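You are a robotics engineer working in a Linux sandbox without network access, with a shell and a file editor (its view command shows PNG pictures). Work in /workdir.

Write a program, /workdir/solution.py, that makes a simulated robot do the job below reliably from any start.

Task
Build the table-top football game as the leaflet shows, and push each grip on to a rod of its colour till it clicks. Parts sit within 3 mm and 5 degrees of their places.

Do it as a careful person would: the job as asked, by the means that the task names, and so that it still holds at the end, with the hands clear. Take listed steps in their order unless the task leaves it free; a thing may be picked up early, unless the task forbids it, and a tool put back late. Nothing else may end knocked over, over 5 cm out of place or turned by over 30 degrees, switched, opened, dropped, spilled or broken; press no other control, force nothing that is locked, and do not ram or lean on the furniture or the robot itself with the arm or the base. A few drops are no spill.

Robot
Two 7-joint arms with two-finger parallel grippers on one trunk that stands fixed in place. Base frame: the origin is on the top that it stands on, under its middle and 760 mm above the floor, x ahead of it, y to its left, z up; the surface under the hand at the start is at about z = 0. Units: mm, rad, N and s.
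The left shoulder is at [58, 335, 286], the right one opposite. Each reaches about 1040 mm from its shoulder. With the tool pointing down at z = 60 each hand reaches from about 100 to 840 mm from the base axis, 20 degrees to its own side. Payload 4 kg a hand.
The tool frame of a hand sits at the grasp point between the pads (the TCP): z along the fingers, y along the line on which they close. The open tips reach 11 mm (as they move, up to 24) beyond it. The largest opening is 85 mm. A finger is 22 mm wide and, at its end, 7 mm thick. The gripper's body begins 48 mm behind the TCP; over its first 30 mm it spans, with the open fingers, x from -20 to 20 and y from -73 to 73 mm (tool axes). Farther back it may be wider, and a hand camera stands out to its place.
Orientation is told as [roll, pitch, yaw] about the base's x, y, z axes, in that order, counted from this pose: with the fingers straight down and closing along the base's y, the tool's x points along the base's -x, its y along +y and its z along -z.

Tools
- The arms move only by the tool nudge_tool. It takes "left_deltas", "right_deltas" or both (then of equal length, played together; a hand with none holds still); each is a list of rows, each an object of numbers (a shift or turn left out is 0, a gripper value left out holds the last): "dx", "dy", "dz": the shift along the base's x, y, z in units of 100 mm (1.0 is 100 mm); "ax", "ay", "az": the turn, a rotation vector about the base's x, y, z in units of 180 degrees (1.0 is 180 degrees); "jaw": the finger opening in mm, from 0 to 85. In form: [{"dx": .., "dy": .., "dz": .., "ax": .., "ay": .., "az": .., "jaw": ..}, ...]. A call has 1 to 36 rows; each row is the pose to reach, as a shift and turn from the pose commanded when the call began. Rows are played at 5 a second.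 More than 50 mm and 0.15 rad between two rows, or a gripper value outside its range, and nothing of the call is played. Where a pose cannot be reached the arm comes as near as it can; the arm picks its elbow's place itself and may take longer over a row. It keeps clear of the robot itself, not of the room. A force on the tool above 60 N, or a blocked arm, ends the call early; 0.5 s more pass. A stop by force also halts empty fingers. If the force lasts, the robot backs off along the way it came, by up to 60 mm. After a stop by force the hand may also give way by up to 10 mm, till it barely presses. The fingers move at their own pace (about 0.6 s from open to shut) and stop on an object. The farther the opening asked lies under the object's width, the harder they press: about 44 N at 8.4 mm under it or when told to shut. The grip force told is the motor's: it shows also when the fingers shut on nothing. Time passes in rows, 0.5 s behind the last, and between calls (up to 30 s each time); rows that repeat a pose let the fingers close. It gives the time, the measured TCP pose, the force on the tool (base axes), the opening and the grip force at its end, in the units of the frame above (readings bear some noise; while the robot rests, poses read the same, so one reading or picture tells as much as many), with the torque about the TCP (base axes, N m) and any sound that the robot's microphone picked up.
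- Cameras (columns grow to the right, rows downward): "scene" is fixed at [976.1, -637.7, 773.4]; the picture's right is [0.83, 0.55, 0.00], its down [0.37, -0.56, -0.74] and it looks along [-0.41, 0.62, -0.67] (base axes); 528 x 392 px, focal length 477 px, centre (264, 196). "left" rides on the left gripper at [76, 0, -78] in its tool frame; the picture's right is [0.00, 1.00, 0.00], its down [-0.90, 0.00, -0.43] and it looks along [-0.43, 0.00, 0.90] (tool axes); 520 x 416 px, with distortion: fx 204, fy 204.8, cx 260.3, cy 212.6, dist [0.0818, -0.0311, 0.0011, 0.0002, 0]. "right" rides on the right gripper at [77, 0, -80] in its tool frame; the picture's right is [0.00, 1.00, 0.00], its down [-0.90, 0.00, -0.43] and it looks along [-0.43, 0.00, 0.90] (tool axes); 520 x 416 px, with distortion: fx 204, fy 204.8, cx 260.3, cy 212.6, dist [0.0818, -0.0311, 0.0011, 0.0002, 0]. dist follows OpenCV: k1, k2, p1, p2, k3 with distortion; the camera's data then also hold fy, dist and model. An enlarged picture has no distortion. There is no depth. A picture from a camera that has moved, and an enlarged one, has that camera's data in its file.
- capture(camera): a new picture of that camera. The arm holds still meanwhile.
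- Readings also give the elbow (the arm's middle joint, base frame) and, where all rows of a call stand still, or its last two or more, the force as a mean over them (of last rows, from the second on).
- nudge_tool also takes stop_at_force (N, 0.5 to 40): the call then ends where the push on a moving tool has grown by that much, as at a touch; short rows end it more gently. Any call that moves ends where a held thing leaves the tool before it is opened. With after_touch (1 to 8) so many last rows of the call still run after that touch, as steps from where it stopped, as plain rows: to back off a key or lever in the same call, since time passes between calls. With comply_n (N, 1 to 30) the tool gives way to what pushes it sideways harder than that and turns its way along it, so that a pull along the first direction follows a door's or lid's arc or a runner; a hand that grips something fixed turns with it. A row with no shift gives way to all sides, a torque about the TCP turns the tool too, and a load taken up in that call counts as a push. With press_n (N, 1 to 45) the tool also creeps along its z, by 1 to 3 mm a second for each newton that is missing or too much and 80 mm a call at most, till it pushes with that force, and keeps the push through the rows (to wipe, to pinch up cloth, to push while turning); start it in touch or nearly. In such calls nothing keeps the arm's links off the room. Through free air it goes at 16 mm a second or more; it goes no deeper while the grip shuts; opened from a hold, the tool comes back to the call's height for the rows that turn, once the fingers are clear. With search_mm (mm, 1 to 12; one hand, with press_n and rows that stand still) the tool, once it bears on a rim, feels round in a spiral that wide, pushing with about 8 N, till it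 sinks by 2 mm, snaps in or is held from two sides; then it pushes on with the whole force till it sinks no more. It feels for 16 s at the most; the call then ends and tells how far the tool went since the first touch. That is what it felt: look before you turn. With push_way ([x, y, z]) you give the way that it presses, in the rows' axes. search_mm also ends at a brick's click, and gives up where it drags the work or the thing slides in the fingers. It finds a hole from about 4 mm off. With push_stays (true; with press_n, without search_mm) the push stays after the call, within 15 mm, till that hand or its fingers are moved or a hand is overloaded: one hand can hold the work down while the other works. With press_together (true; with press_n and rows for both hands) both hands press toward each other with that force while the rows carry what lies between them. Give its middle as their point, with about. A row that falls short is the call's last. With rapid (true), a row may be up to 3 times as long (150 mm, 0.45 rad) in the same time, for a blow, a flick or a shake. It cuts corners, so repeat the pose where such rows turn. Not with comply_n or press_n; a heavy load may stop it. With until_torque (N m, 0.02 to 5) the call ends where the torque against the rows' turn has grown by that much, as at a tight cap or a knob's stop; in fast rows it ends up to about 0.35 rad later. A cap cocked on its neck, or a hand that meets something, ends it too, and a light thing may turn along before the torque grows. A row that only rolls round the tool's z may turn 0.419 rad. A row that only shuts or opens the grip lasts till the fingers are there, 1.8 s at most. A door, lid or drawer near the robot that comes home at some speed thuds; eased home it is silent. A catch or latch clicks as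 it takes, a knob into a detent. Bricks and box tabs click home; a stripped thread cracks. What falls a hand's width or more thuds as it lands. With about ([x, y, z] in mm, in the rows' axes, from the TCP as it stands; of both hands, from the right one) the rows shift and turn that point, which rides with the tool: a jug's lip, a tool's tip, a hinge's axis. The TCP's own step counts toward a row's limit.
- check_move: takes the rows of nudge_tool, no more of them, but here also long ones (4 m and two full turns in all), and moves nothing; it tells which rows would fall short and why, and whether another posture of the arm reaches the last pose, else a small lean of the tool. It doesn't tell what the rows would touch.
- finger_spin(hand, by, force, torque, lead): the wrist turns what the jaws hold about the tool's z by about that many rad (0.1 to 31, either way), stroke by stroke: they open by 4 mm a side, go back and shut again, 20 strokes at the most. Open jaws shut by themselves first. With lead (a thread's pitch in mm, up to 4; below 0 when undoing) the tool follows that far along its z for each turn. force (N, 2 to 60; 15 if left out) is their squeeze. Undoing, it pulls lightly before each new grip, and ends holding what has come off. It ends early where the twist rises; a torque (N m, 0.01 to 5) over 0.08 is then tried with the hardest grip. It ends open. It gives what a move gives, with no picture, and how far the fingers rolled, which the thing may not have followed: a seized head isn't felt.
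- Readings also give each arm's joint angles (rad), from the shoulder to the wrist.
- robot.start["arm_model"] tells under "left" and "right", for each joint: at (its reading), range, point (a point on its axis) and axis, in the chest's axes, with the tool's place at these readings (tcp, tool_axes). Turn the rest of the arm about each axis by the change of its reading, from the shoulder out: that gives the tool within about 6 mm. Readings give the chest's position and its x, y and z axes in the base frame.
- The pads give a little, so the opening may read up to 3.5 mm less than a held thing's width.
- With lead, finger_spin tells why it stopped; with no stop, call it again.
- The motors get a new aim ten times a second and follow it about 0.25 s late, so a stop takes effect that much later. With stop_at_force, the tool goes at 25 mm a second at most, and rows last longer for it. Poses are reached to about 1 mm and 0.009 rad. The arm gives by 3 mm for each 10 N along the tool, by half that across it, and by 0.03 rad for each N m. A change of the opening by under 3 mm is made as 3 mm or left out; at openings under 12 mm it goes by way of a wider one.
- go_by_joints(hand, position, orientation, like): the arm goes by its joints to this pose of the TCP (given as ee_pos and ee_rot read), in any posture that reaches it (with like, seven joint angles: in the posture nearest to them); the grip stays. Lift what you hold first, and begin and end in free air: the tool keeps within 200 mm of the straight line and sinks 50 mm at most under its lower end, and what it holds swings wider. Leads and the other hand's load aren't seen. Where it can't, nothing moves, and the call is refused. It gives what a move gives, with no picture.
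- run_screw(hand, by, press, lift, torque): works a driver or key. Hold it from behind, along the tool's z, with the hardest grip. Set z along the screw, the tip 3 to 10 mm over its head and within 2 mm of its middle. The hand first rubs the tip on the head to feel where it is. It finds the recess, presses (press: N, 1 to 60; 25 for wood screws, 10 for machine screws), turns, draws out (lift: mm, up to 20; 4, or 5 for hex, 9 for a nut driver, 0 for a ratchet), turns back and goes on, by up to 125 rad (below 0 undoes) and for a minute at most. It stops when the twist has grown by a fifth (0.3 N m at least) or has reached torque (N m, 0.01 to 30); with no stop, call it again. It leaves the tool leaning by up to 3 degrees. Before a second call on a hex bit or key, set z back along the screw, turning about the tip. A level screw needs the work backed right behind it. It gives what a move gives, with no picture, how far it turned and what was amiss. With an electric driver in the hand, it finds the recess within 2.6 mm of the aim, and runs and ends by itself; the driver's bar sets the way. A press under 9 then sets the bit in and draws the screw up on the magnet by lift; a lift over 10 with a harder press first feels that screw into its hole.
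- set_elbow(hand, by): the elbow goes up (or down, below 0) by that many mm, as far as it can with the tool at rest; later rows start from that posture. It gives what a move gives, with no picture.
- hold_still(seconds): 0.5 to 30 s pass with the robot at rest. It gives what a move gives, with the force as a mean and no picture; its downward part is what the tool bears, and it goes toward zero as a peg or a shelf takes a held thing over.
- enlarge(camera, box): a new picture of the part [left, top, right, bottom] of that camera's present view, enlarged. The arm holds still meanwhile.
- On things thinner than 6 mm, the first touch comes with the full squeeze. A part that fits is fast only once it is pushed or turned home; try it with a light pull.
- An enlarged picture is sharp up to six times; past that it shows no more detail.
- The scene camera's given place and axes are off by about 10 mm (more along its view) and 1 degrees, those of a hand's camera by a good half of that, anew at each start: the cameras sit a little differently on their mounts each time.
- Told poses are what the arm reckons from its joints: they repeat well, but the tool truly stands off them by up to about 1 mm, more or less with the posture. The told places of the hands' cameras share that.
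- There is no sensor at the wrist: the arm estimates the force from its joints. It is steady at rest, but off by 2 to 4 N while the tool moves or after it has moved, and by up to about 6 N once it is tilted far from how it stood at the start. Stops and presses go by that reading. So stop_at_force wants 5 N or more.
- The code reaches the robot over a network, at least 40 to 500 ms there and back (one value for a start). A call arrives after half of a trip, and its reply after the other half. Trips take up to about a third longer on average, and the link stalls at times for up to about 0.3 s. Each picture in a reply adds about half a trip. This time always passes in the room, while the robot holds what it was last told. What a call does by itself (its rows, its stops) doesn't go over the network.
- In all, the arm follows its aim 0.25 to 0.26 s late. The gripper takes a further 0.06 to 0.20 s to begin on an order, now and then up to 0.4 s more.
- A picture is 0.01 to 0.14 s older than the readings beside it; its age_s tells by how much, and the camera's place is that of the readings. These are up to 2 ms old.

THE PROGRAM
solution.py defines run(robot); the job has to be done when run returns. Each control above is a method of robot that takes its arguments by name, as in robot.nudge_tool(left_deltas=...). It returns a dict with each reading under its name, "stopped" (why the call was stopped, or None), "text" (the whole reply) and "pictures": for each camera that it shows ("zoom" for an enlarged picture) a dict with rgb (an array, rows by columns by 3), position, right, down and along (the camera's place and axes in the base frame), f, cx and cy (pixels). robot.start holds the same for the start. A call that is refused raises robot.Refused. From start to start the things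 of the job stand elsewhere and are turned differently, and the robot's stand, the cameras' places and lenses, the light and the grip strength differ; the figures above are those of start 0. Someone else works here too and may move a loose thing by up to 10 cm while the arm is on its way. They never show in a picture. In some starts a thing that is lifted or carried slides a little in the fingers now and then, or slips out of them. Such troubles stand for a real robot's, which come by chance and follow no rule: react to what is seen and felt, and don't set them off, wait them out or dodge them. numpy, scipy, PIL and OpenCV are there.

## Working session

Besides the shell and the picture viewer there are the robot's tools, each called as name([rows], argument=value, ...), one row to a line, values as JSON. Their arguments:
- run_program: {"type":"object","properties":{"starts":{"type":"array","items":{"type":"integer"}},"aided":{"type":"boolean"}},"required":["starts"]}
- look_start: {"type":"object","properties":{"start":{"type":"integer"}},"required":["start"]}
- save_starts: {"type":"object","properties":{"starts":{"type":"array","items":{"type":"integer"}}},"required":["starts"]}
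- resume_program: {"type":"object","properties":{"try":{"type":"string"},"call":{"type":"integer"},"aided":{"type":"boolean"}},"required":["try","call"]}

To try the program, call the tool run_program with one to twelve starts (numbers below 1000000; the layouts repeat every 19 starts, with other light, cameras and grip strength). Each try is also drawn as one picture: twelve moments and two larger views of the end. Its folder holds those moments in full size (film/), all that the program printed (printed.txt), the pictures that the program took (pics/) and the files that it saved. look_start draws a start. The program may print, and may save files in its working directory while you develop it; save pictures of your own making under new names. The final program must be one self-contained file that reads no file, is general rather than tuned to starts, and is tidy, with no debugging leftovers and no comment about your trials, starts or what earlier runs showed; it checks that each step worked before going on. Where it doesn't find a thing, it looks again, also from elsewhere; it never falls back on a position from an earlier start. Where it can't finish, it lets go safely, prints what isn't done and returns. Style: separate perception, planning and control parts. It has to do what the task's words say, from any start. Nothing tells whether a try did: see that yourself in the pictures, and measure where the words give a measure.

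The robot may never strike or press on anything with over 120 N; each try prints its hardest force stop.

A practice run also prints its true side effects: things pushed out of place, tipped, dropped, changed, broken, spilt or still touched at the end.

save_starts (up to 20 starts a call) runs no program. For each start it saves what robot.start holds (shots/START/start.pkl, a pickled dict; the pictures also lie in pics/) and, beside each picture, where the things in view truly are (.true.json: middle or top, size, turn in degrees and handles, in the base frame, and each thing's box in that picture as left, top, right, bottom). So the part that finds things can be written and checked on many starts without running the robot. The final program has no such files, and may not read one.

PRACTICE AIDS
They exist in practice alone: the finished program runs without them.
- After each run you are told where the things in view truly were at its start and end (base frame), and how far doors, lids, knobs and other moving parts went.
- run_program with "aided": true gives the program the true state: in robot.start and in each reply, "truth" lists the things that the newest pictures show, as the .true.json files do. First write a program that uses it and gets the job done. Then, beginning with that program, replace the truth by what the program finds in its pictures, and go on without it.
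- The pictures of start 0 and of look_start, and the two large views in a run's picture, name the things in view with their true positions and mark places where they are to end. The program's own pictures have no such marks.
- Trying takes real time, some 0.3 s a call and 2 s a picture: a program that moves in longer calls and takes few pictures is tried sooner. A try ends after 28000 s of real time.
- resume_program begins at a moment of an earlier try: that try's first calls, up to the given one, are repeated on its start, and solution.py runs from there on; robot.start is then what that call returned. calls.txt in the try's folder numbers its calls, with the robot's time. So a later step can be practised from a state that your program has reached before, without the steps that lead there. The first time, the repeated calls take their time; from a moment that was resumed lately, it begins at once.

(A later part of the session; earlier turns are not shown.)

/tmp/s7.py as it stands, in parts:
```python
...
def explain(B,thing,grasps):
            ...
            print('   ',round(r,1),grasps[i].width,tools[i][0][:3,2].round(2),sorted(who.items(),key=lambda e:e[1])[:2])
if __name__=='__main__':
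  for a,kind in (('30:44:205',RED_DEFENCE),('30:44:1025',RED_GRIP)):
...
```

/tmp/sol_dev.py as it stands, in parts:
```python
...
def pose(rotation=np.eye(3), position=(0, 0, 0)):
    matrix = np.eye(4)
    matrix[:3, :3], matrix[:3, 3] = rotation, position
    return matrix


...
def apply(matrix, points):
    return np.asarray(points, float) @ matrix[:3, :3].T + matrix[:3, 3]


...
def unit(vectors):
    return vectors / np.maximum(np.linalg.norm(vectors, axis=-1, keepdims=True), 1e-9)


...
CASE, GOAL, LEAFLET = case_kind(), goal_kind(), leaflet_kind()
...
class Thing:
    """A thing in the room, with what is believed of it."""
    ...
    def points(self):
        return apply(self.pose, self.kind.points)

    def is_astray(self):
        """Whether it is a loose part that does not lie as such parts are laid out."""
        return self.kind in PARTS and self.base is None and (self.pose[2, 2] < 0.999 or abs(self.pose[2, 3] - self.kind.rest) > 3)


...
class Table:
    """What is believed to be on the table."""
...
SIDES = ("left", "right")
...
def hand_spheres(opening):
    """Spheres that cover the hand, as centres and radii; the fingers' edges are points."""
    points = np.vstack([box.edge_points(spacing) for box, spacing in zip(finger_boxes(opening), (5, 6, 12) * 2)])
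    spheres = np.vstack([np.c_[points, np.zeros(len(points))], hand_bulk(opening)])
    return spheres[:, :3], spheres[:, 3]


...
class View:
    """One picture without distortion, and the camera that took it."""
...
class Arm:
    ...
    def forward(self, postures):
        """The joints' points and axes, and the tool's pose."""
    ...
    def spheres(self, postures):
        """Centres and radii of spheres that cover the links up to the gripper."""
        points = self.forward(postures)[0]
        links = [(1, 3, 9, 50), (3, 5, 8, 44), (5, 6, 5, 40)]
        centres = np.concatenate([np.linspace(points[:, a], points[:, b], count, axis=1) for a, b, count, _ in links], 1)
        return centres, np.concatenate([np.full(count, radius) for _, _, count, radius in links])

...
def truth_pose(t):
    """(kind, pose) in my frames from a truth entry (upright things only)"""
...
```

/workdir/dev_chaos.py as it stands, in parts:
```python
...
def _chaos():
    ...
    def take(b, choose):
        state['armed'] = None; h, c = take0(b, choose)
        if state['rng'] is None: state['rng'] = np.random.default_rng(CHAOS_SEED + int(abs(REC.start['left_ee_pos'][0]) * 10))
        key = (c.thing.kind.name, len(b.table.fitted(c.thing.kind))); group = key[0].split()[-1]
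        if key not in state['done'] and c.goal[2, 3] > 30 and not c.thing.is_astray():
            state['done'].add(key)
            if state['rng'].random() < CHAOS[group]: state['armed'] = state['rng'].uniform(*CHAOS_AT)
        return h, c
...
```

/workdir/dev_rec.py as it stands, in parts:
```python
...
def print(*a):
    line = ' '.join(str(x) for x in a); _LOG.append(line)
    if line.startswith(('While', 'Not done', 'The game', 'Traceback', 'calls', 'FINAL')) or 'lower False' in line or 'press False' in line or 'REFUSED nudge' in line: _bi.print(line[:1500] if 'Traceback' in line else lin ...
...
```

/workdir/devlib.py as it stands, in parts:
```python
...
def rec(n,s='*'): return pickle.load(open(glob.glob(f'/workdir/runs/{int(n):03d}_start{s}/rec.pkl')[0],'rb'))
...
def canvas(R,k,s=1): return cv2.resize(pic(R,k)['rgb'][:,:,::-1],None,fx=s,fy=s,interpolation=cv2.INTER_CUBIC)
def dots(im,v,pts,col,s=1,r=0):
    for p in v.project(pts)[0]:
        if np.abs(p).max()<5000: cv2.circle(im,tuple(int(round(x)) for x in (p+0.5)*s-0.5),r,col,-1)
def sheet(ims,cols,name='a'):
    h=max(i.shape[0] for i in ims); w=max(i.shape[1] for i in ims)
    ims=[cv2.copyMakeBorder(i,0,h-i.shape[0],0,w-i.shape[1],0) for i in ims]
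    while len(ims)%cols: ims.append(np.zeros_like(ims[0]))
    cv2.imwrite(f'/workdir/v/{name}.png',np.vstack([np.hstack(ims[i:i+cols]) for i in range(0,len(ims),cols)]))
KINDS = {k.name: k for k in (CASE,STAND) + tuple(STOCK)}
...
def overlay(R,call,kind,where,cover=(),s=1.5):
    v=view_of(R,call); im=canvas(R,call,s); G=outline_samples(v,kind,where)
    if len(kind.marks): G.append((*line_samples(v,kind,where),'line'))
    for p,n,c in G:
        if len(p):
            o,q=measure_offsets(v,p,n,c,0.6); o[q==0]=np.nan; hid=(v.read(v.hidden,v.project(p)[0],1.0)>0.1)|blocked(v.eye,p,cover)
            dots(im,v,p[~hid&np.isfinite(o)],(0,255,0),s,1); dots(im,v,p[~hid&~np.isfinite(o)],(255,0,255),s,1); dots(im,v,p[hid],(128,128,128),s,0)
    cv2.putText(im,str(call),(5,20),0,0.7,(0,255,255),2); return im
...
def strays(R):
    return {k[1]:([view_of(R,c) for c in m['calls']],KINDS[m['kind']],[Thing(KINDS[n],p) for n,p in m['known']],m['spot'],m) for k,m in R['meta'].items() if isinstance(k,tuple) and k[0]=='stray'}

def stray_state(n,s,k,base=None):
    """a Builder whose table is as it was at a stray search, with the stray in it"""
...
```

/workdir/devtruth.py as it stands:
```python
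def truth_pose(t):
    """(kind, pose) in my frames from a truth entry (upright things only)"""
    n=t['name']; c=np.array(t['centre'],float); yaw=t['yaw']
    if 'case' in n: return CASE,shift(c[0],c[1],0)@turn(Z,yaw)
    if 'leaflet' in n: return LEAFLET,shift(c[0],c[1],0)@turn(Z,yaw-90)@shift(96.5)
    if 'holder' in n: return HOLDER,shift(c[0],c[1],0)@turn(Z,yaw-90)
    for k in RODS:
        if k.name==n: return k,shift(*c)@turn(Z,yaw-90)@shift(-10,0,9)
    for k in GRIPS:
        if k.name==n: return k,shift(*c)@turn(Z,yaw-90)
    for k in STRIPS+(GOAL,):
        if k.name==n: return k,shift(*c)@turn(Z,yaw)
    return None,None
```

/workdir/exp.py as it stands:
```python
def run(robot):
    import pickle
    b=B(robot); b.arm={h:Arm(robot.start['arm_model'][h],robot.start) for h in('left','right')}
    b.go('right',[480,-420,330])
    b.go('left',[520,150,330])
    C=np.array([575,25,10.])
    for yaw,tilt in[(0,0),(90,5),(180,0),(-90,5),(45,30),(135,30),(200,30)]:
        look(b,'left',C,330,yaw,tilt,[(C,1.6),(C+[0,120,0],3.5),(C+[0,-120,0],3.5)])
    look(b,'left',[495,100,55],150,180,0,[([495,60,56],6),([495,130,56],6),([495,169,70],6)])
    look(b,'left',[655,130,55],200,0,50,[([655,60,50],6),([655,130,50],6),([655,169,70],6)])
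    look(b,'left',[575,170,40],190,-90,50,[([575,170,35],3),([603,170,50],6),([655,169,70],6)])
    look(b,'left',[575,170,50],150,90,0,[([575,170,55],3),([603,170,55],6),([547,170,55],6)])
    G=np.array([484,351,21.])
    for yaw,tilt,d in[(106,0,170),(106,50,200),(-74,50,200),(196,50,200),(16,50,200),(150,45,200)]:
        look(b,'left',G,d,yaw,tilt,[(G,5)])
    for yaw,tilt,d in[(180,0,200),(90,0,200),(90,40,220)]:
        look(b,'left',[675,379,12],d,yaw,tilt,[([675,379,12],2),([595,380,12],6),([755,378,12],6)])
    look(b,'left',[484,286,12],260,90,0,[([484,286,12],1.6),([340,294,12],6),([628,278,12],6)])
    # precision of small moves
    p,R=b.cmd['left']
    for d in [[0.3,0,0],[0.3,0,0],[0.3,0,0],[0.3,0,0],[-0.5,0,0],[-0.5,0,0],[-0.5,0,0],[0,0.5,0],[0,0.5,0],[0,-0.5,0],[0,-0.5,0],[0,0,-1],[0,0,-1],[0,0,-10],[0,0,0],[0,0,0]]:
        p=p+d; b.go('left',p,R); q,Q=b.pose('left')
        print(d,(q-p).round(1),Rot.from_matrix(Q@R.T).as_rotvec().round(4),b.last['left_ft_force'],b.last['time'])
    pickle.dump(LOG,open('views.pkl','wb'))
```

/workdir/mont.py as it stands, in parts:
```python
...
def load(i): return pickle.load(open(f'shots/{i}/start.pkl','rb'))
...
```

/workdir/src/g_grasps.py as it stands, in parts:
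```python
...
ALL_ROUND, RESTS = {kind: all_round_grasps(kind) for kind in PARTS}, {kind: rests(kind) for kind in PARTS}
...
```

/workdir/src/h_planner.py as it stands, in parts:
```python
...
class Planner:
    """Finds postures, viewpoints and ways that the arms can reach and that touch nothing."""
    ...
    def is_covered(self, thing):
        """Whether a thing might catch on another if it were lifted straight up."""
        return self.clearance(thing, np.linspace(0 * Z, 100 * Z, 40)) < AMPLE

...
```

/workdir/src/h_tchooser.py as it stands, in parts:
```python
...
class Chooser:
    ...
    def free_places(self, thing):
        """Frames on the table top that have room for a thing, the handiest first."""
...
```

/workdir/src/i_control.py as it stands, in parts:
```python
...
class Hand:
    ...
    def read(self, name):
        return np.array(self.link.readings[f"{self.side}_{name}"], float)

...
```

run_program(starts=[39,44,47], aided=true)

```text
start 39: the program ran to its end; ended at 3300 s after 1276 calls; force stops 0; side effects: none; picture: runs/032_start39/film.png
truly, at the start (base frame, mm): football game case middle [475.0, 25.0, 41.0], turned 90.0 degrees; red defence rod middle [468.0, -305.0, 34.0], turned 91.0 degrees; blue attack rod middle [446.0, -215.0, 34.0], turned -89.0 degrees; red attack rod middle [468.0, -350.0, 34.0], turned 91.0 degrees; blue defence rod middle [447.0, -260.0, 34.0], turned -89.0 degrees; goal middle [369.0, 360.0, 21.0], turned 93.0 degrees; side rail middle [460.0, 253.0, 6.0], turned -177.0 degrees; red end bar middle [634.0, 90.0, 6.0], turned -107.0 degrees; goal middle [259.0, 367.0, 21.0], turned 66.0 degrees; side rail middle [508.0, 304.0, 6.0], turned -177.0 degrees; blue end bar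 middle [568.0, 365.0, 6.0], turned -168.0 degrees; red grip middle [644.0, -64.0, 8.0], turned 98.0 degrees; blue grip middle [344.0, -80.0, 8.0], turned -77.0 degrees; red grip middle [647.0, -198.0, 8.0], turned 117.0 degrees; blue grip middle [338.0, -119.0, 8.0], turned -87.0 degrees; rod holder middle [457.0, -282.0, 23.0], turned 91.0 degrees
truly, at the end (base frame, mm): football game case middle [475.0, 25.0, 41.0], turned 90.0 degrees; red defence rod middle [485.0, -65.0, 40.0], turned 90.0 degrees; blue attack rod middle [465.0, -5.0, 40.0], turned -90.0 degrees; red attack rod middle [483.0, 55.0, 40.0], turned 90.0 degrees; blue defence rod middle [465.0, 115.0, 40.0], turned -90.0 degrees; goal middle [476.0, -128.0, 33.0], turned -90.0 degrees; side rail middle [555.0, 24.0, 60.0], turned 90.0 degrees; red end bar middle [476.0, -118.0, 72.0], turned 180.0 degrees; goal middle [475.0, 178.0, 33.0], turned 90.0 degrees; side rail middle [395.0, 24.0, 60.0], turned -90.0 degrees; blue end bar middle [475.0, 168.0, 72.0], turned -180.0 degrees; red grip middle [602.0, -66.0, 49.0], turned 90.0 degrees; blue grip middle [344.0, -80.0, 8.0], turned -77.0 degrees; red grip middle [621.0, -1.0, 20.0], turned -41.0 degrees; blue grip middle [338.0, -119.0, 8.0], turned -87.0 degrees
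While fitting the goal: CHAOS drop at [411. 180. 165.].
While fitting the blue defence rod: CHAOS drop at [454.  67. 170.].
While fitting the side rail: CHAOS drop at [603.  64. 208.].
While making room round the case: the red grip is not where it was.
While fitting the red end bar: CHAOS drop at [534.   8. 166.].
While pushing a grip on to the red attack rod: CHAOS drop at [640. -18. 140.].
While gathering fallen parts: no hand can get the red grip from where it lies.
While gathering fallen parts: no hand can get the red grip from where it lies.
While gathering fallen parts: no hand can get the red grip from where it lies.
While gathering fallen parts: no hand can get the red grip from where it lies.
While gathering fallen parts: no hand can get the red grip from where it lies.
While gathering fallen parts: no hand can get the red grip from where it lies.
Not done: pushing a grip on to the red attack rod; pushing a grip on to the blue defence r
calls 1276 cpu 549

start 44: the program ran to its end; ended at 3333 s after 1374 calls; force stops 0; side effects: none; picture: runs/032_start44/film.png
truly, at the start (base frame, mm): football game case middle [575.0, 25.0, 41.0], turned 90.0 degrees; red defence rod middle [475.0, -333.0, 34.0], turned 85.0 degrees; blue attack rod middle [463.0, -241.0, 34.0], turned -95.0 degrees; red attack rod middle [471.0, -378.0, 34.0], turned 85.0 degrees; blue defence rod middle [459.0, -286.0, 34.0], turned -95.0 degrees; goal middle [484.0, 351.0, 21.0], turned 106.0 degrees; side rail middle [747.0, 113.0, 6.0], turned -98.0 degrees; red end bar middle [675.0, 379.0, 6.0], turned 179.0 degrees; goal middle [376.0, 362.0, 21.0], turned 106.0 degrees; side rail middle [484.0, 286.0, 6.0], turned 177.0 degrees; blue end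 bar middle [664.0, 445.0, 6.0], turned 170.0 degrees; red grip middle [733.0, -92.0, 8.0], turned 61.0 degrees; blue grip middle [421.0, -43.0, 8.0], turned -63.0 degrees; red grip middle [706.0, -203.0, 8.0], turned 60.0 degrees; blue grip middle [425.0, -101.0, 8.0], turned -64.0 degrees; football game leaflet middle [271.0, 25.0, 133.0], turned 90.0 degrees
truly, at the end (base frame, mm): football game case middle [567.0, 24.0, 41.0], turned 87.0 degrees; red defence rod middle [574.0, -67.0, 40.0], turned 87.0 degrees; blue attack rod middle [557.0, -5.0, 40.0], turned -93.0 degrees; red attack rod middle [579.0, 53.0, 40.0], turned 87.0 degrees; blue defence rod middle [562.0, 115.0, 40.0], turned -93.0 degrees; goal middle [560.0, -128.0, 33.0], turned -93.0 degrees; side rail middle [487.0, 28.0, 60.0], turned -93.0 degrees; red end bar middle [560.0, -119.0, 72.0], turned 177.0 degrees; goal middle [576.0, 177.0, 33.0], turned 87.0 degrees; side rail middle [648.0, 20.0, 60.0], turned -93.0 degrees; blue end bar middle [574.0, 167.0, 72.0], turned 177.0 degrees; red grip middle [695.0, 47.0, 49.0], turned 87.0 degrees; blue grip middle [421.0, -43.0, 8.0], turned -63.0 degrees; red grip middle [690.0, -72.0, 49.0], turned 87.0 degrees; blue grip middle [459.0, 21.0, 20.0], turned 115.0 degrees
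While fitting the red defence rod: CHAOS drop at [ 582. -136.  170.].
While fitting the red attack rod: CHAOS drop at [586.  61. 158.].
While fitting the blue attack rod: CHAOS drop at [542. -98. 170.].
While fitting the side rail: the fingers did not get hold of the side rail.
While fitting the side rail: CHAOS drop at [705.  24. 146.].
While fitting the blue end bar: CHAOS drop at [591. 160. 137.].
While pushing a grip on to the red defence rod: CHAOS drop at [503. 141. 138.].
While pushing a grip on to the blue defence rod: CHAOS drop at [421.  32. 146.].
While gathering fallen parts: no hand can get the blue grip from where it lies.
While gathering fallen parts: no hand can get the blue grip from where it lies.
While gathering fallen parts: no hand can get the blue grip from where it lies.
While gathering fallen parts: no hand can get the blue grip from where it lies.
While gathering fallen parts: no hand can get the blue grip from where it lies.
While gathering fallen parts: no hand can get the blue grip from where it lies.
Not done: pushing a grip on to the blue defence rod; pushing a grip on to the blue attack 
calls 1374 cpu 506

start 47: the program ran to its end; ended at 2257 s after 780 calls; force stops 0; side effects: none; picture: runs/032_start47/film.png
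truly, at the start (base frame, mm): football game case middle [475.0, 25.0, 41.0], turned 90.0 degrees; red defence rod middle [423.0, -317.0, 34.0], turned 89.0 degrees; blue attack rod middle [404.0, -227.0, 34.0], turned -91.0 degrees; red attack rod middle [422.0, -362.0, 34.0], turned 89.0 degrees; blue defence rod middle [403.0, -272.0, 34.0], turned -91.0 degrees; goal middle [270.0, 366.0, 21.0], turned 94.0 degrees; side rail middle [519.0, 252.0, 6.0], turned 180.0 degrees; red end bar middle [546.0, 366.0, 6.0], turned 179.0 degrees; goal middle [318.0, 425.0, 21.0], turned 93.0 degrees; side rail middle [430.0, 311.0, 6.0], turned -178.0 degrees; blue end bar middle [564.0, 420.0, 6.0], turned -168.0 degrees; red grip middle [620.0, -112.0, 8.0], turned 104.0 degrees; blue grip middle [340.0, -158.0, 8.0], turned -74.0 degrees; red grip middle [604.0, -187.0, 8.0], turned 110.0 degrees; blue grip middle [346.0, -99.0, 8.0], turned -89.0 degrees; rod holder middle [413.0, -295.0, 23.0], turned 89.0 degrees
truly, at the end (base frame, mm): football game case middle [474.0, 25.0, 41.0], turned 90.0 degrees; red defence rod middle [423.0, -317.0, 34.0], turned 89.0 degrees; blue attack rod middle [404.0, -227.0, 34.0], turned -91.0 degrees; red attack rod middle [422.0, -362.0, 34.0], turned 89.0 degrees; blue defence rod middle [403.0, -272.0, 34.0], turned -91.0 degrees; goal middle [350.0, 427.0, 21.0], turned -89.0 degrees; side rail middle [520.0, 252.0, 6.0], turned 180.0 degrees; red end bar middle [546.0, 366.0, 6.0], turned 179.0 degrees; goal middle [476.0, -127.0, 33.0], turned -90.0 degrees; side rail middle [430.0, 311.0, 6.0], turned -178.0 degrees; blue end bar middle [564.0, 420.0, 6.0], turned -168.0 degrees; red grip middle [620.0, -112.0,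 8.0], turned 104.0 degrees; blue grip middle [340.0, -158.0, 8.0], turned -74.0 degrees; red grip middle [604.0, -187.0, 8.0], turned 110.0 degrees; blue grip middle [346.0, -99.0, 8.0], turned -89.0 degrees
While fitting the goal: CHAOS drop at [472.  31. 151.].
While fitting the goal: CHAOS drop at [358. 263. 138.].
While gathering fallen parts: the fingers did not get hold of the goal.
While gathering fallen parts: the fingers did not get hold of the goal.
While gathering fallen parts: the fingers did not get hold of the goal.
While gathering fallen parts: the fingers did not get hold of the goal.
While gathering fallen parts: the fingers did not get hold of the goal.
While gathering fallen parts: the fingers did not get hold of the goal.
Not done: fitting the goal; fitting the red defence rod; fitting the red attack rod; fitti
calls 780 cpu 772
```

```bash
cd /workdir && export OMP_NUM_THREADS=1; for s in 39 44 47; do grep -n "stray \|While\|spots" runs/032_start$s/log.txt | tail -n 22 | head -n 12 | cut -c1-190; echo; done
```

```text
209:While fitting the red end bar: CHAOS drop at [534.   8. 166.].
213:  759 spots red end bar [array([498.,   1.,  73.])]
214:   [775] stray red end bar views 6 s0.83 at [499.   1.  71.] up [0.03 0.12 0.99] true [(499.0, 1.0, 71.0, 6)] 8s
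258:While pushing a grip on to the red attack rod: CHAOS drop at [640. -18. 140.].
262:  919 spots red grip [array([621.,  -1.,  26.])]
263:   [937] stray red grip views 6 s0.55 at [619.   1.  23.] up [1.   0.   0.04] true [(621.0, -1.0, 20.0, 180)] 4s
265:While gathering fallen parts: no hand can get the red grip from where it lies.
269:  985 spots red grip [array([620.,  -1.,  29.])]
270:   [1003] stray red grip views 6 s0.51 at [619.   0.  22.] up [ 1.   -0.    0.05] true [(621.0, -1.0, 20.0, 180)] 4s
272:While gathering fallen parts: no hand can get the red grip from where it lies.
276:  1051 spots red grip [array([621.,  -1.,  32.])]
277:   [1069] stray red grip views 6 s0.47 at [619.   0.  22.] up [1.   0.   0.05] true [(621.0, -1.0, 20.0, 180)] 3s

231:While pushing a grip on to the red defence rod: CHAOS drop at [503. 141. 138.].
235:  841 spots red grip [array([499., 143.,  80.])]
236:   [856] stray red grip views 6 s0.63 at [498. 144.  75.] up [-0.01 -0.02  1.  ] true [(498.0, 142.0, 75.0, 90)] 3s
294:While pushing a grip on to the blue defence rod: CHAOS drop at [421.  32. 146.].
298:  1024 spots blue grip [array([460.,  20.,  26.])]
299:   [1041] stray blue grip views 6 s0.57 at [461.  20.  20.] up [1.   0.   0.01] true [(459.0, 21.0, 20.0, 0)] 3s
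301:While gathering fallen parts: no hand can get the blue grip from where it lies.
305:  1089 spots blue grip [array([461.,  21.,  26.])]
306:   [1106] stray blue grip views 6 s0.62 at [461.  20.  20.] up [1.   0.   0.01] true [(459.0, 21.0, 20.0, 0)] 3s
308:While gathering fallen parts: no hand can get the blue grip from where it lies.
312:  1156 spots blue grip [array([461.,  21.,  24.])]
313:   [1173] stray blue grip views 6 s0.59 at [461.  20.  20.] up [ 1.   -0.    0.01] true [(459.0, 21.0, 20.0, 0)] 2s

77:   [388] stray goal views 6 s0.62 at [350. 426.  20.] up [-0. -0. -1.] true [(350.0, 427.0, 21.0, 180)] 32s
83:While gathering fallen parts: the fingers did not get hold of the goal.
87:  440 spots goal [array([367., 419.,  24.]), array([ 681., -357.,   69.]), array([326., 421.,  27.])]
88:   [455] stray goal views 6 s0.60 at [350. 425.  20.] up [-0.   -0.01 -1.  ] true [(350.0, 427.0, 21.0, 180)] 32s
89:  455 spots side rail [array([515., 253.,  18.]), array([ 55., 506.,  36.])]
90:   [470] stray side rail views 6 s0.80 at [520. 251.   6.] up [-0.   -0.04  1.  ] true [(520.0, 252.0, 6.0, 0)] 10s
97:While gathering fallen parts: the fingers did not get hold of the goal.
101:   [541] stray side rail views 6 s0.80 at [520. 251.   6.] up [-0.   -0.04  1.  ] true [(520.0, 252.0, 6.0, 0)] 7s
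102:  541 spots goal [array([363., 418.,  22.]), array([327., 420.,  27.]), array([ 700., -111.,   22.])]
103:   [556] stray goal views 6 s0.68 at [350. 425.  20.] up [-0.01 -0.   -1.  ] true [(350.0, 427.0, 21.0, 180)] 26s
110:While gathering fallen parts: the fingers did not get hold of the goal.
114:  609 spots goal [array([360., 417.,  24.]), array([ 726., -112.,   22.]), array([723., -86.,  66.])]
```

```bash
cd /workdir && export OMP_NUM_THREADS=1 && sed -n 60,84p runs/032_start47/log.txt | cut -c1-190; cat > /tmp/a5.py <<'E'
exec(open('/tmp/s7.py').read().replace("__name__=='__main__'","0"))
for n,s,k in ((32,39,937),(32,44,1041)):
    B,t=stray_state(n,s,k); P,C=B.planner,B.chooser; print(k,t.pose[:3,3],t.pose[:3,0],t.is_astray(),B.planner.is_covered(t)); explain(B,t,ALL_ROUND[t.kind])
    print('free',len(list(itertools.islice(C.free_places(t),16))))
R=rec(32,47)
for k in range(389,402):
    n,kw,r=R['log'][k-1]
    if not isinstance(r,str): print(k,n,r.get('left_ee_pos'),r.get('left_ee_rot'),r.get('left_width'),r.get('left_ft_force'),r['stopped'],[(t['centre'],t['yaw'],t['tilt']) for t in r.get('truth',[]) if t['name']=='goal'])
F=[f for f in R['fits'] if 388<f['call']<400]
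sheet([overlay(R,f['call'],KINDS[f['kind']],f['pose'],s=1.3) for f in F[:1]]+[overlay(R,c,GOAL,strays(R)[388][4]['pose'],s=1.3) for c in strays(R)[388][4]['calls'][:3]],2)
E
python3 /tmp/a5.py
```

```text
   [262 nudge_tool] None | heard: thud
While fitting the goal: CHAOS drop at [358. 263. 138.].
  273 refind_case  case             s0.99 v0.98 d[-0.8  0.4 -0.3 -0.   0.2 -0.6] err(0.2 -1.6 -0.3|0.4)
  stock leaflet(0.4 -0.1 -0.6|0.1) reddefe(1.2 -1.4 -0.0|0.1) redatta(1.7 -0.1 -0.1|-0.1) bluedef(-1.6 1.0 -0.0|0.1) blueatt(-1.5 0.8 -0.1|0.3) rodhold(2.1 0.5 0.0|-0.1) siderai(-0.3 0.1 -0.
  stock 
  313 spots goal [array([ 743., -201.,   26.]), array([ 745., -181.,   76.]), array([348., 240.,  28.])]
   [328] stray goal views 6 s0.09 at [ 751. -148.   30.] up [-0.39 -0.89 -0.26] true [(476.0, -127.0, 33.0, 0)] 23s
   [343] stray goal views 6 s0.11 at [ 741. -139.   37.] up [ 0.02 -0.59 -0.81] true [(476.0, -127.0, 33.0, 0)] 22s
   [358] stray goal views 6 s0.81 at [341. 231.  23.] up [-0.94  0.   -0.35] true [(341.0, 232.0, 23.0, 110)] 38s
== gathering fallen parts call 358 t 1029
  361 best_from    goal             s0.70 v1.00 d[-0.1 -0.9  0.1 -0.  -0.  -0. ] err(0.5 0.1 0.3|-0.1 tilt 110)
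  361 best_from    goal             s0.70 v1.00 d[-0.1 -0.9  0.1 -0.  -0.  -0. ] err(0.5 0.1 0.3|-0.1 tilt 110)
  361 best_from    goal             s0.33 v1.00 d[-0.7 -2.7  0.3 -0.   0.  -0. ] err(0.7 -3.4 -0.5|179.9 tilt 110)
  361 best_from    goal             s0.25 v1.00 d[-0.3  0.9 -0.1  0.1  0.  -0. ] err(0.9 0.2 0.0|179.9 tilt 110)
  took left cost 3.4 lean 40 open +14 width 63.9 to [350. 425.  21.]
  368 check_load   goal             s0.59 v0.65 d[ 1.2  0.   0.6  0.  -0.7  0. ] err(1.3 -0.4 1.0|-0.5 tilt 178)
  lower True [0.13 0.43 1.39] [-0.6 -1.1  9.1]
   [388] stray goal views 6 s0.62 at [350. 426.  20.] up [-0. -0. -1.] true [(350.0, 427.0, 21.0, 180)] 32s
  390 best_from    goal             s0.74 v1.00 d[-0.1  0.6 -0.7  0.   0.  -0.1] err(1.2 -0.7 -0.5|-0.5 tilt 180)
  390 best_from    goal             s0.74 v1.00 d[-0.1  0.6 -0.7  0.   0.  -0.1] err(1.3 -0.7 -0.5|-0.5 tilt 180)
  390 best_from    goal             s0.28 v1.00 d[-0.8  2.1  0.3 -0.  -0.  -0.2] err(2.2 2.0 -1.5|179.6 tilt 180)
  390 best_from    goal             s0.26 v1.00 d[-0.2 -0.5 -0.6  0.  -0.   0.1] err(1.6 -0.6 -0.6|179.3 tilt 180)
   [391 nudge_tool] stopped in row 8 (left hand): the force on the tool changed by as much as was asked; the commanded pose now lies on the row's line, as far along as the tool got | stopped
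While gathering fallen parts: the fingers did not get hold of the goal.
  399 refind_case  case             s0.99 v0.98 d[-0.9  0.7 -0.3 -0.   0.1  0.4] err(0.1 -1.3 -0.3|0.4)
937 [618.96   0.5   22.63] [ 0.03 -0.03  1.  ] True False
left reachable 33 holds 3
    0.3 16 [ 0.35 -0.31 -0.88] [('side rail', np.float64(0.3)), ('blue attack rod', np.float64(2.3))]
    0.3 16 [ 0.35 -0.31 -0.88] [('side rail', np.float64(0.3)), ('blue attack rod', np.float64(2.3))]
    0.1 16 [ 0.31  0.39 -0.87] [('side rail', np.float64(0.1)), ('blue attack rod', np.float64(2.2))]
right reachable 34 holds 3
    0.3 16 [ 0.35 -0.31 -0.88] [('side rail', np.float64(0.3)), ('blue attack rod', np.float64(2.3))]
    0.3 16 [ 0.35 -0.31 -0.88] [('side rail', np.float64(0.3)), ('blue attack rod', np.float64(2.3))]
    0.1 16 [ 0.31  0.39 -0.87] [('side rail', np.float64(0.1)), ('blue attack rod', np.float64(2.2))]
free 16
1041 [460.9   20.23  19.71] [-0.01 -0.    1.  ] True False
left reachable 34 holds 0
    -3.4 16 [ 0.46  0.21 -0.86] [('blue attack rod', np.float64(-3.4)), ('side rail', np.float64(-2.2))]
    -3.4 16 [ 0.46  0.21 -0.86] [('blue attack rod', np.float64(-3.4)), ('side rail', np.float64(-1.9))]
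    -4.2 16 [ 0.46  0.21 -0.86] [('case', np.float64(-4.2)), ('goal', np.float64(-4.2))]
right reachable 36 holds 0
    -3.4 16 [ 0.46  0.21 -0.86] [('blue attack rod', np.float64(-3.4)), ('side rail', np.float64(-2.2))]
    -3.4 16 [ 0.46  0.21 -0.86] [('blue attack rod', np.float64(-3.4)), ('side rail', np.float64(-1.9))]
    -4.2 16 [ 0.46  0.21 -0.86] [('case', np.float64(-4.2)), ('goal', np.float64(-4.2))]
free 16
389 go_by_joints [348.9, 525.0, 71.6] [0.003, 1.044, 1.582] 85.2 [0.1, -0.5, 1.6] None [([350.0, 427.0, 21.0], -89.0, 180), ([476.0, -127.0, 33.0], -90.0, 0)]
390 enlarge None None None None None [([350.0, 427.0, 21.0], -89.0, 180), ([476.0, -127.0, 33.0], -90.0, 0)]
391 nudge_tool [349.0, 502.6, 58.6] [-0.004, 1.033, 1.575] 78.4 [-0.1, 0.6, 1.3] stopped in row 8 (left hand): the force on the tool changed by as much as was asked; the commanded pose now lies on the row's line, as far along as the tool got [([350.0, 427.0, 21.0], -89.0, 180), ([476.0, -127.0, 33.0], -90.0, 0)]
392 nudge_tool [348.5, 502.5, 59.4] [0.007, 1.042, 1.583] 78.4 [-1.1, 0.9, 1.2] None [([350.0, 427.0, 21.0], -89.0, 180), ([476.0, -127.0, 33.0], -90.0, 0)]
393 nudge_tool [348.3, 584.1, 107.8] [0.005, 1.042, 1.583] 78.4 [-0.5, -0.5, 1.6] None [([350.0, 427.0, 21.0], -89.0, 180), ([476.0, -127.0, 33.0], -90.0, 0)]
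394 nudge_tool [348.4, 584.0, 107.6] [0.005, 1.042, 1.583] 85.2 [-0.7, -0.7, 1.7] None [([350.0, 427.0, 21.0], -89.0, 180), ([476.0, -127.0, 33.0], -90.0, 0)]
395 go_by_joints [216.2, 769.1, 379.1] [0.002, 0.004, 2.773] 85.2 [0.8, -1.7, -1.4] None [([350.0, 427.0, 21.0], -89.0, 180), ([476.0, -127.0, 33.0], -90.0, 0)]
396 capture None None None None None [([350.0, 427.0, 21.0], -89.0, 180), ([476.0, -127.0, 33.0], -90.0, 0)]
397 go_by_joints [216.3, 769.1, 379.1] [0.002, 0.004, 2.772] 85.2 [0.6, -1.7, -1.2] None [([350.0, 427.0, 21.0], -89.0, 180), ([476.0, -127.0, 33.0], -90.0, 0)]
398 go_by_joints [216.3, 769.1, 379.1] [0.002, 0.004, 2.773] 85.2 [0.8, -1.6, -1.3] None [([350.0, 427.0, 21.0], -89.0, 180), ([476.0, -127.0, 33.0], -90.0, 0)]
399 enlarge None None None None None [([350.0, 427.0, 21.0], -89.0, 180), ([476.0, -127.0, 33.0], -90.0, 0)]
400 go_by_joints [216.3, 769.1, 379.2] [0.002, 0.004, 2.773] 85.2 [0.7, -1.7, -1.3] None [([350.0, 427.0, 21.0], -89.0, 180), ([476.0, -127.0, 33.0], -90.0, 0)]
401 enlarge None None None None None [([350.0, 427.0, 21.0], -89.0, 180), ([476.0, -127.0, 33.0], -90.0, 0)]
```

View /workdir/v/a.png

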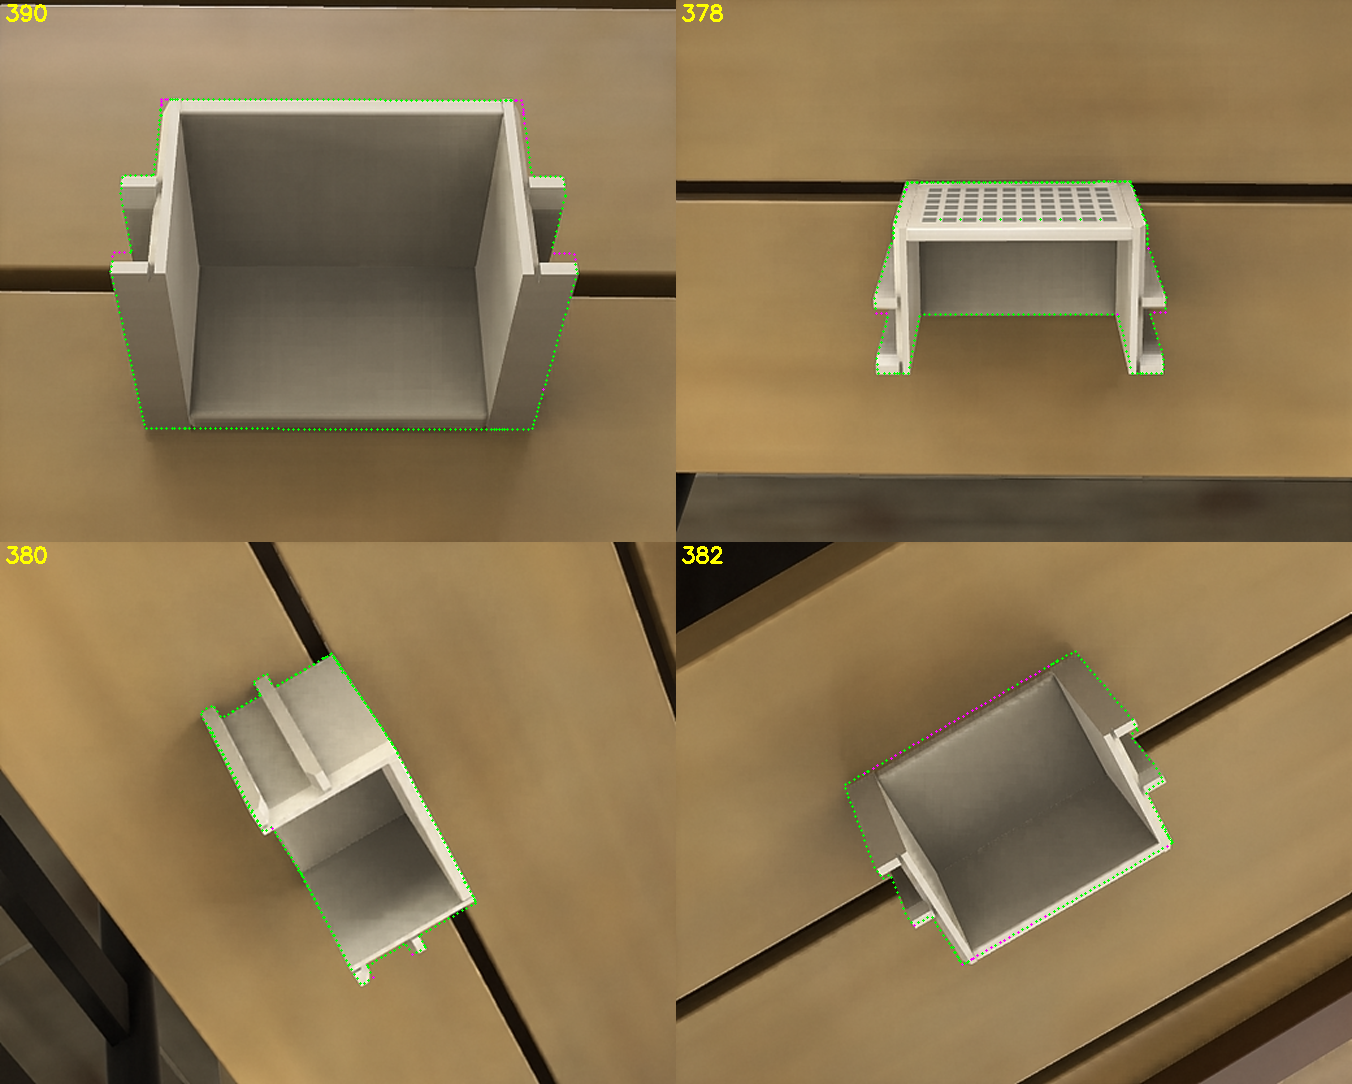

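```bash
cd /workdir && export OMP_NUM_THREADS=1 && cat > /tmp/a6.py <<'E'
exec(open('devlib.py').read())
R=rec(32,47)
for k,(n,kw,r) in enumerate(R['log'],1):
    if not isinstance(r,str) and r['stopped']: print(k,n,r.get('left_ee_pos'),r.get('left_ee_rot'),r.get('left_ft_force'),r['left_elbow'],r['left_joint angles'],r['stopped'][:20])
print(R['log'][390][2]['text'][:1500])
v=View(R['start']['pictures']['scene']); im=cv2.resize(R['start']['pictures']['scene']['rgb'][:,:,::-1],None,fx=2,fy=2)
dots(im,v,np.array([[349,502,58.],[349,645,140],[349,645,0]]),(0,0,255),2,4)
sheet([im]+[canvas(R,k,2) for k,m in R['meta'].items() if isinstance(k,int) and m['tag']=='look_down' and m['side']=='left'][1:2],1)
E
python3 /tmp/a6.py | cut -c1-220
```

```text
391 nudge_tool [349.0, 502.6, 58.6] [-0.004, 1.033, 1.575] [-0.1, 0.6, 1.3] [192.1, 681.1, 476.1] [-1.196, 1.107, -0.344, 1.548, -0.276, 1.388, 2.637] stopped in row 8 (le
474 nudge_tool [349.1, 502.2, 59.4] [-0.011, 1.037, 1.569] [0.6, 0.8, 2.5] [192.0, 681.0, 476.0] [-1.197, 1.107, -0.344, 1.548, -0.279, 1.391, 2.641] stopped in row 8 (le
559 nudge_tool [348.9, 501.9, 60.0] [-0.012, 1.037, 1.569] [0.1, 0.6, 1.0] [191.0, 680.9, 476.9] [-1.199, 1.105, -0.344, 1.552, -0.281, 1.389, 2.642] stopped in row 8 (le
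627 nudge_tool [348.9, 501.5, 59.9] [-0.005, 1.025, 1.574] [0.6, 0.3, 2.8] [192.1, 679.0, 480.1] [-1.194, 1.096, -0.342, 1.56, -0.279, 1.379, 2.639] stopped in row 8 (le
694 nudge_tool [349.4, 502.4, 59.3] [-0.02, 1.038, 1.562] [0.2, 1.1, 1.0] [191.3, 682.0, 476.1] [-1.199, 1.108, -0.344, 1.548, -0.281, 1.391, 2.646] stopped in row 8 (le
776 nudge_tool [349.4, 502.8, 58.9] [-0.002, 1.045, 1.575] [0.1, -0.4, 2.1] [192.9, 683.0, 473.1] [-1.196, 1.114, -0.344, 1.538, -0.278, 1.401, 2.637] stopped in row 8 (le
time: 1174.2
left_ee_pos: [349.0, 502.6, 58.6]
left_ee_rot: [-0.004, 1.033, 1.575]
left_ft_force: [-0.1, 0.6, 1.3]
left_torque: [0.32, 0.14, 0.0]
left_width: 78.4
left_gripper_force: 0.1
left_joint angles: [-1.196, 1.107, -0.344, 1.548, -0.276, 1.388, 2.637]
left_elbow: [192.1, 681.1, 476.1]
right_ee_pos: [213.8, -767.9, 380.2]
right_ee_rot: [0.003, 0.0, -2.779]
right_ft_force: [1.7, -0.4, 0.7]
right_torque: [-0.08, 0.25, -0.05]
right_width: 85.2
right_gripper_force: 0.0
right_joint angles: [-1.428, 0.38, -0.312, 1.168, 0.115, 1.604, 1.504]
right_elbow: [76.2, -484.2, 677.0]
left joints allow a turn about the tool's z of: [1.745, -6.283]
chest position: [0.1, -0.2, 285.8]
chest axes: [[1.0, 0.0, 0.0], [0.0, 1.0, 0.0], [0.0, 0.0, 1.0]]
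stopped in row 8 (left hand): the force on the tool changed by as much as was asked; the commanded pose now lies on the row's line, as far along as the tool got
```

View /workdir/v/a.png

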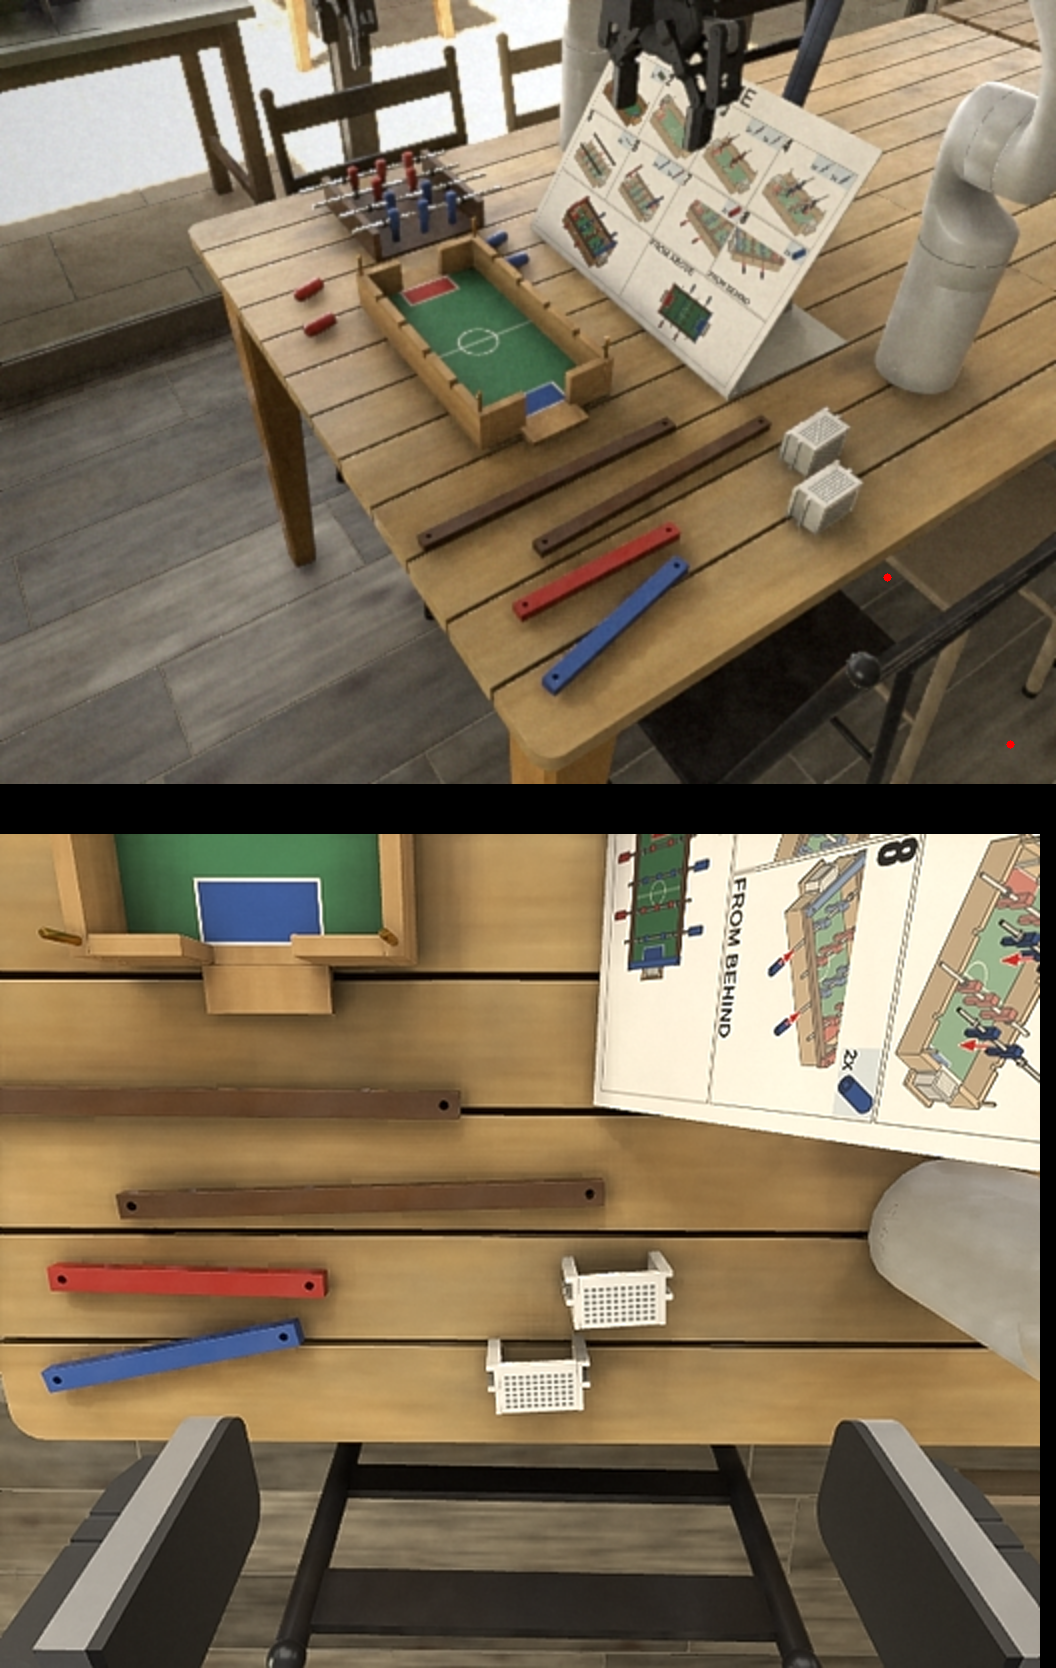

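```bash
cd /workdir && export OMP_NUM_THREADS=1 && cat > /tmp/a7.py <<'E'
exec(open('devlib.py').read())
import types
for d in sorted(glob.glob('runs/*/rec.pkl')):
    if int(d[5:8]) not in (21,23,24,25,29,31): continue
    R=pickle.load(open(d,'rb')); P=Planner(R['start'],Table())
    T=[t for c in range(1,70) if not isinstance(R['log'][c][2],str) for t in R['log'][c][2].get('truth',[]) if truth_pose(t)[0]]
    if not T: continue
    O=cv2.convexHull(np.vstack([Thing(*truth_pose(t)).points() for t in T]+[t.points() for t in P.stands])[:,:2].astype(np.float32))[:,0]
    N=unit((np.roll(O,-1,0)-O)@[[0,-1],[1,0]]); low={m:(999,0) for m in (60,100,140,180)}
    for k,(n,kw,r) in enumerate(R['log'],1):
        if isinstance(r,str) or 'left_joint angles' not in r: continue
        for s in SIDES:
            q=np.array([r[s+'_joint angles']]); a=P.arms[s]; C,rad=a.spheres(q); c2,r2=hand_spheres(40); C=np.vstack([C[0],apply(a.forward(q)[2][0],c2)]); rad=np.r_[rad,r2]
            out=(C[:,:2]@N.T-(O*N).sum(1)).max(1)+rad
            for m in low:
                if (out>m).any(): low[m]=min(low[m],(int((C[:,2]-rad)[out>m].min()),k))
    print(d[5:-8],int(d[14:-8])%19,low)
E
python3 /tmp/a7.py
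```

```text
021_start11 11 {60: (108, 79), 100: (347, 2), 140: (347, 2), 180: (347, 2)}
021_start12 12 {60: (97, 53), 100: (239, 1), 140: (239, 1), 180: (239, 1)}
021_start13 13 {60: (107, 93), 100: (119, 101), 140: (356, 161), 180: (356, 161)}
021_start15 15 {60: (58, 214), 100: (319, 290), 140: (334, 467), 180: (334, 467)}
021_start16 16 {60: (73, 184), 100: (216, 245), 140: (269, 252), 180: (356, 4)}
021_start4 4 {60: (114, 59), 100: (316, 123), 140: (350, 110), 180: (356, 53)}
021_start5 5 {60: (72, 183), 100: (357, 3), 140: (357, 3), 180: (357, 3)}
021_start8 8 {60: (72, 249), 100: (184, 138), 140: (357, 3), 180: (357, 3)}
023_start10 10 {60: (72, 254), 100: (108, 46), 140: (356, 37), 180: (356, 37)}
023_start14 14 {60: (73, 204), 100: (356, 318), 140: (356, 318), 180: (356, 318)}
023_start17 17 {60: (97, 66), 100: (319, 104), 140: (356, 209), 180: (356, 209)}
023_start9 9 {60: (107, 64), 100: (107, 64), 140: (356, 44), 180: (356, 44)}
024_start0 0 {60: (108, 78), 100: (190, 514), 140: (192, 514), 180: (309, 431)}
024_start17 17 {60: (47, 161), 100: (47, 161), 140: (91, 161), 180: (117, 162)}
024_start18 18 {60: (108, 60), 100: (241, 681), 140: (309, 515), 180: (309, 515)}
025_start21 2 {60: (72, 193), 100: (357, 3), 140: (357, 3), 180: (357, 3)}
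025_start22 3 {60: (107, 64), 100: (107, 64), 140: (356, 397), 180: (356, 397)}
025_start23 4 {60: (91, 72), 100: (317, 61), 140: (351, 48), 180: (357, 3)}
025_start24 5 {60: (71, 193), 100: (356, 4), 140: (356, 4), 180: (356, 4)}
025_start26 7 {60: (73, 194), 100: (356, 16), 140: (356, 16), 180: (356, 16)}
025_start32 13 {60: (71, 217), 100: (108, 101), 140: (356, 17), 180: (356, 17)}
025_start34 15 {60: (58, 192), 100: (320, 245), 140: (327, 245), 180: (336, 1)}
029_start50 12 {60: (142, 355), 100: (157, 227), 140: (157, 227), 180: (157, 227)}
029_start51 13 {60: (69, 240), 100: (107, 122), 140: (200, 99), 180: (200, 99)}
029_start53 15 {60: (59, 313), 100: (175, 310), 140: (175, 310), 180: (175, 310)}
029_start61 4 {60: (98, 64), 100: (165, 225), 140: (165, 225), 180: (165, 225)}
031_start58 1 {60: (97, 62), 100: (197, 58), 140: (218, 74), 180: (218, 74)}
031_start59 2 {60: (72, 310), 100: (203, 362), 140: (203, 362), 180: (236, 104)}
031_start60 3 {60: (106, 79), 100: (106, 79), 140: (217, 76), 180: (217, 76)}
031_start62 5 {60: (72, 250), 100: (201, 302), 140: (202, 302), 180: (227, 77)}
```

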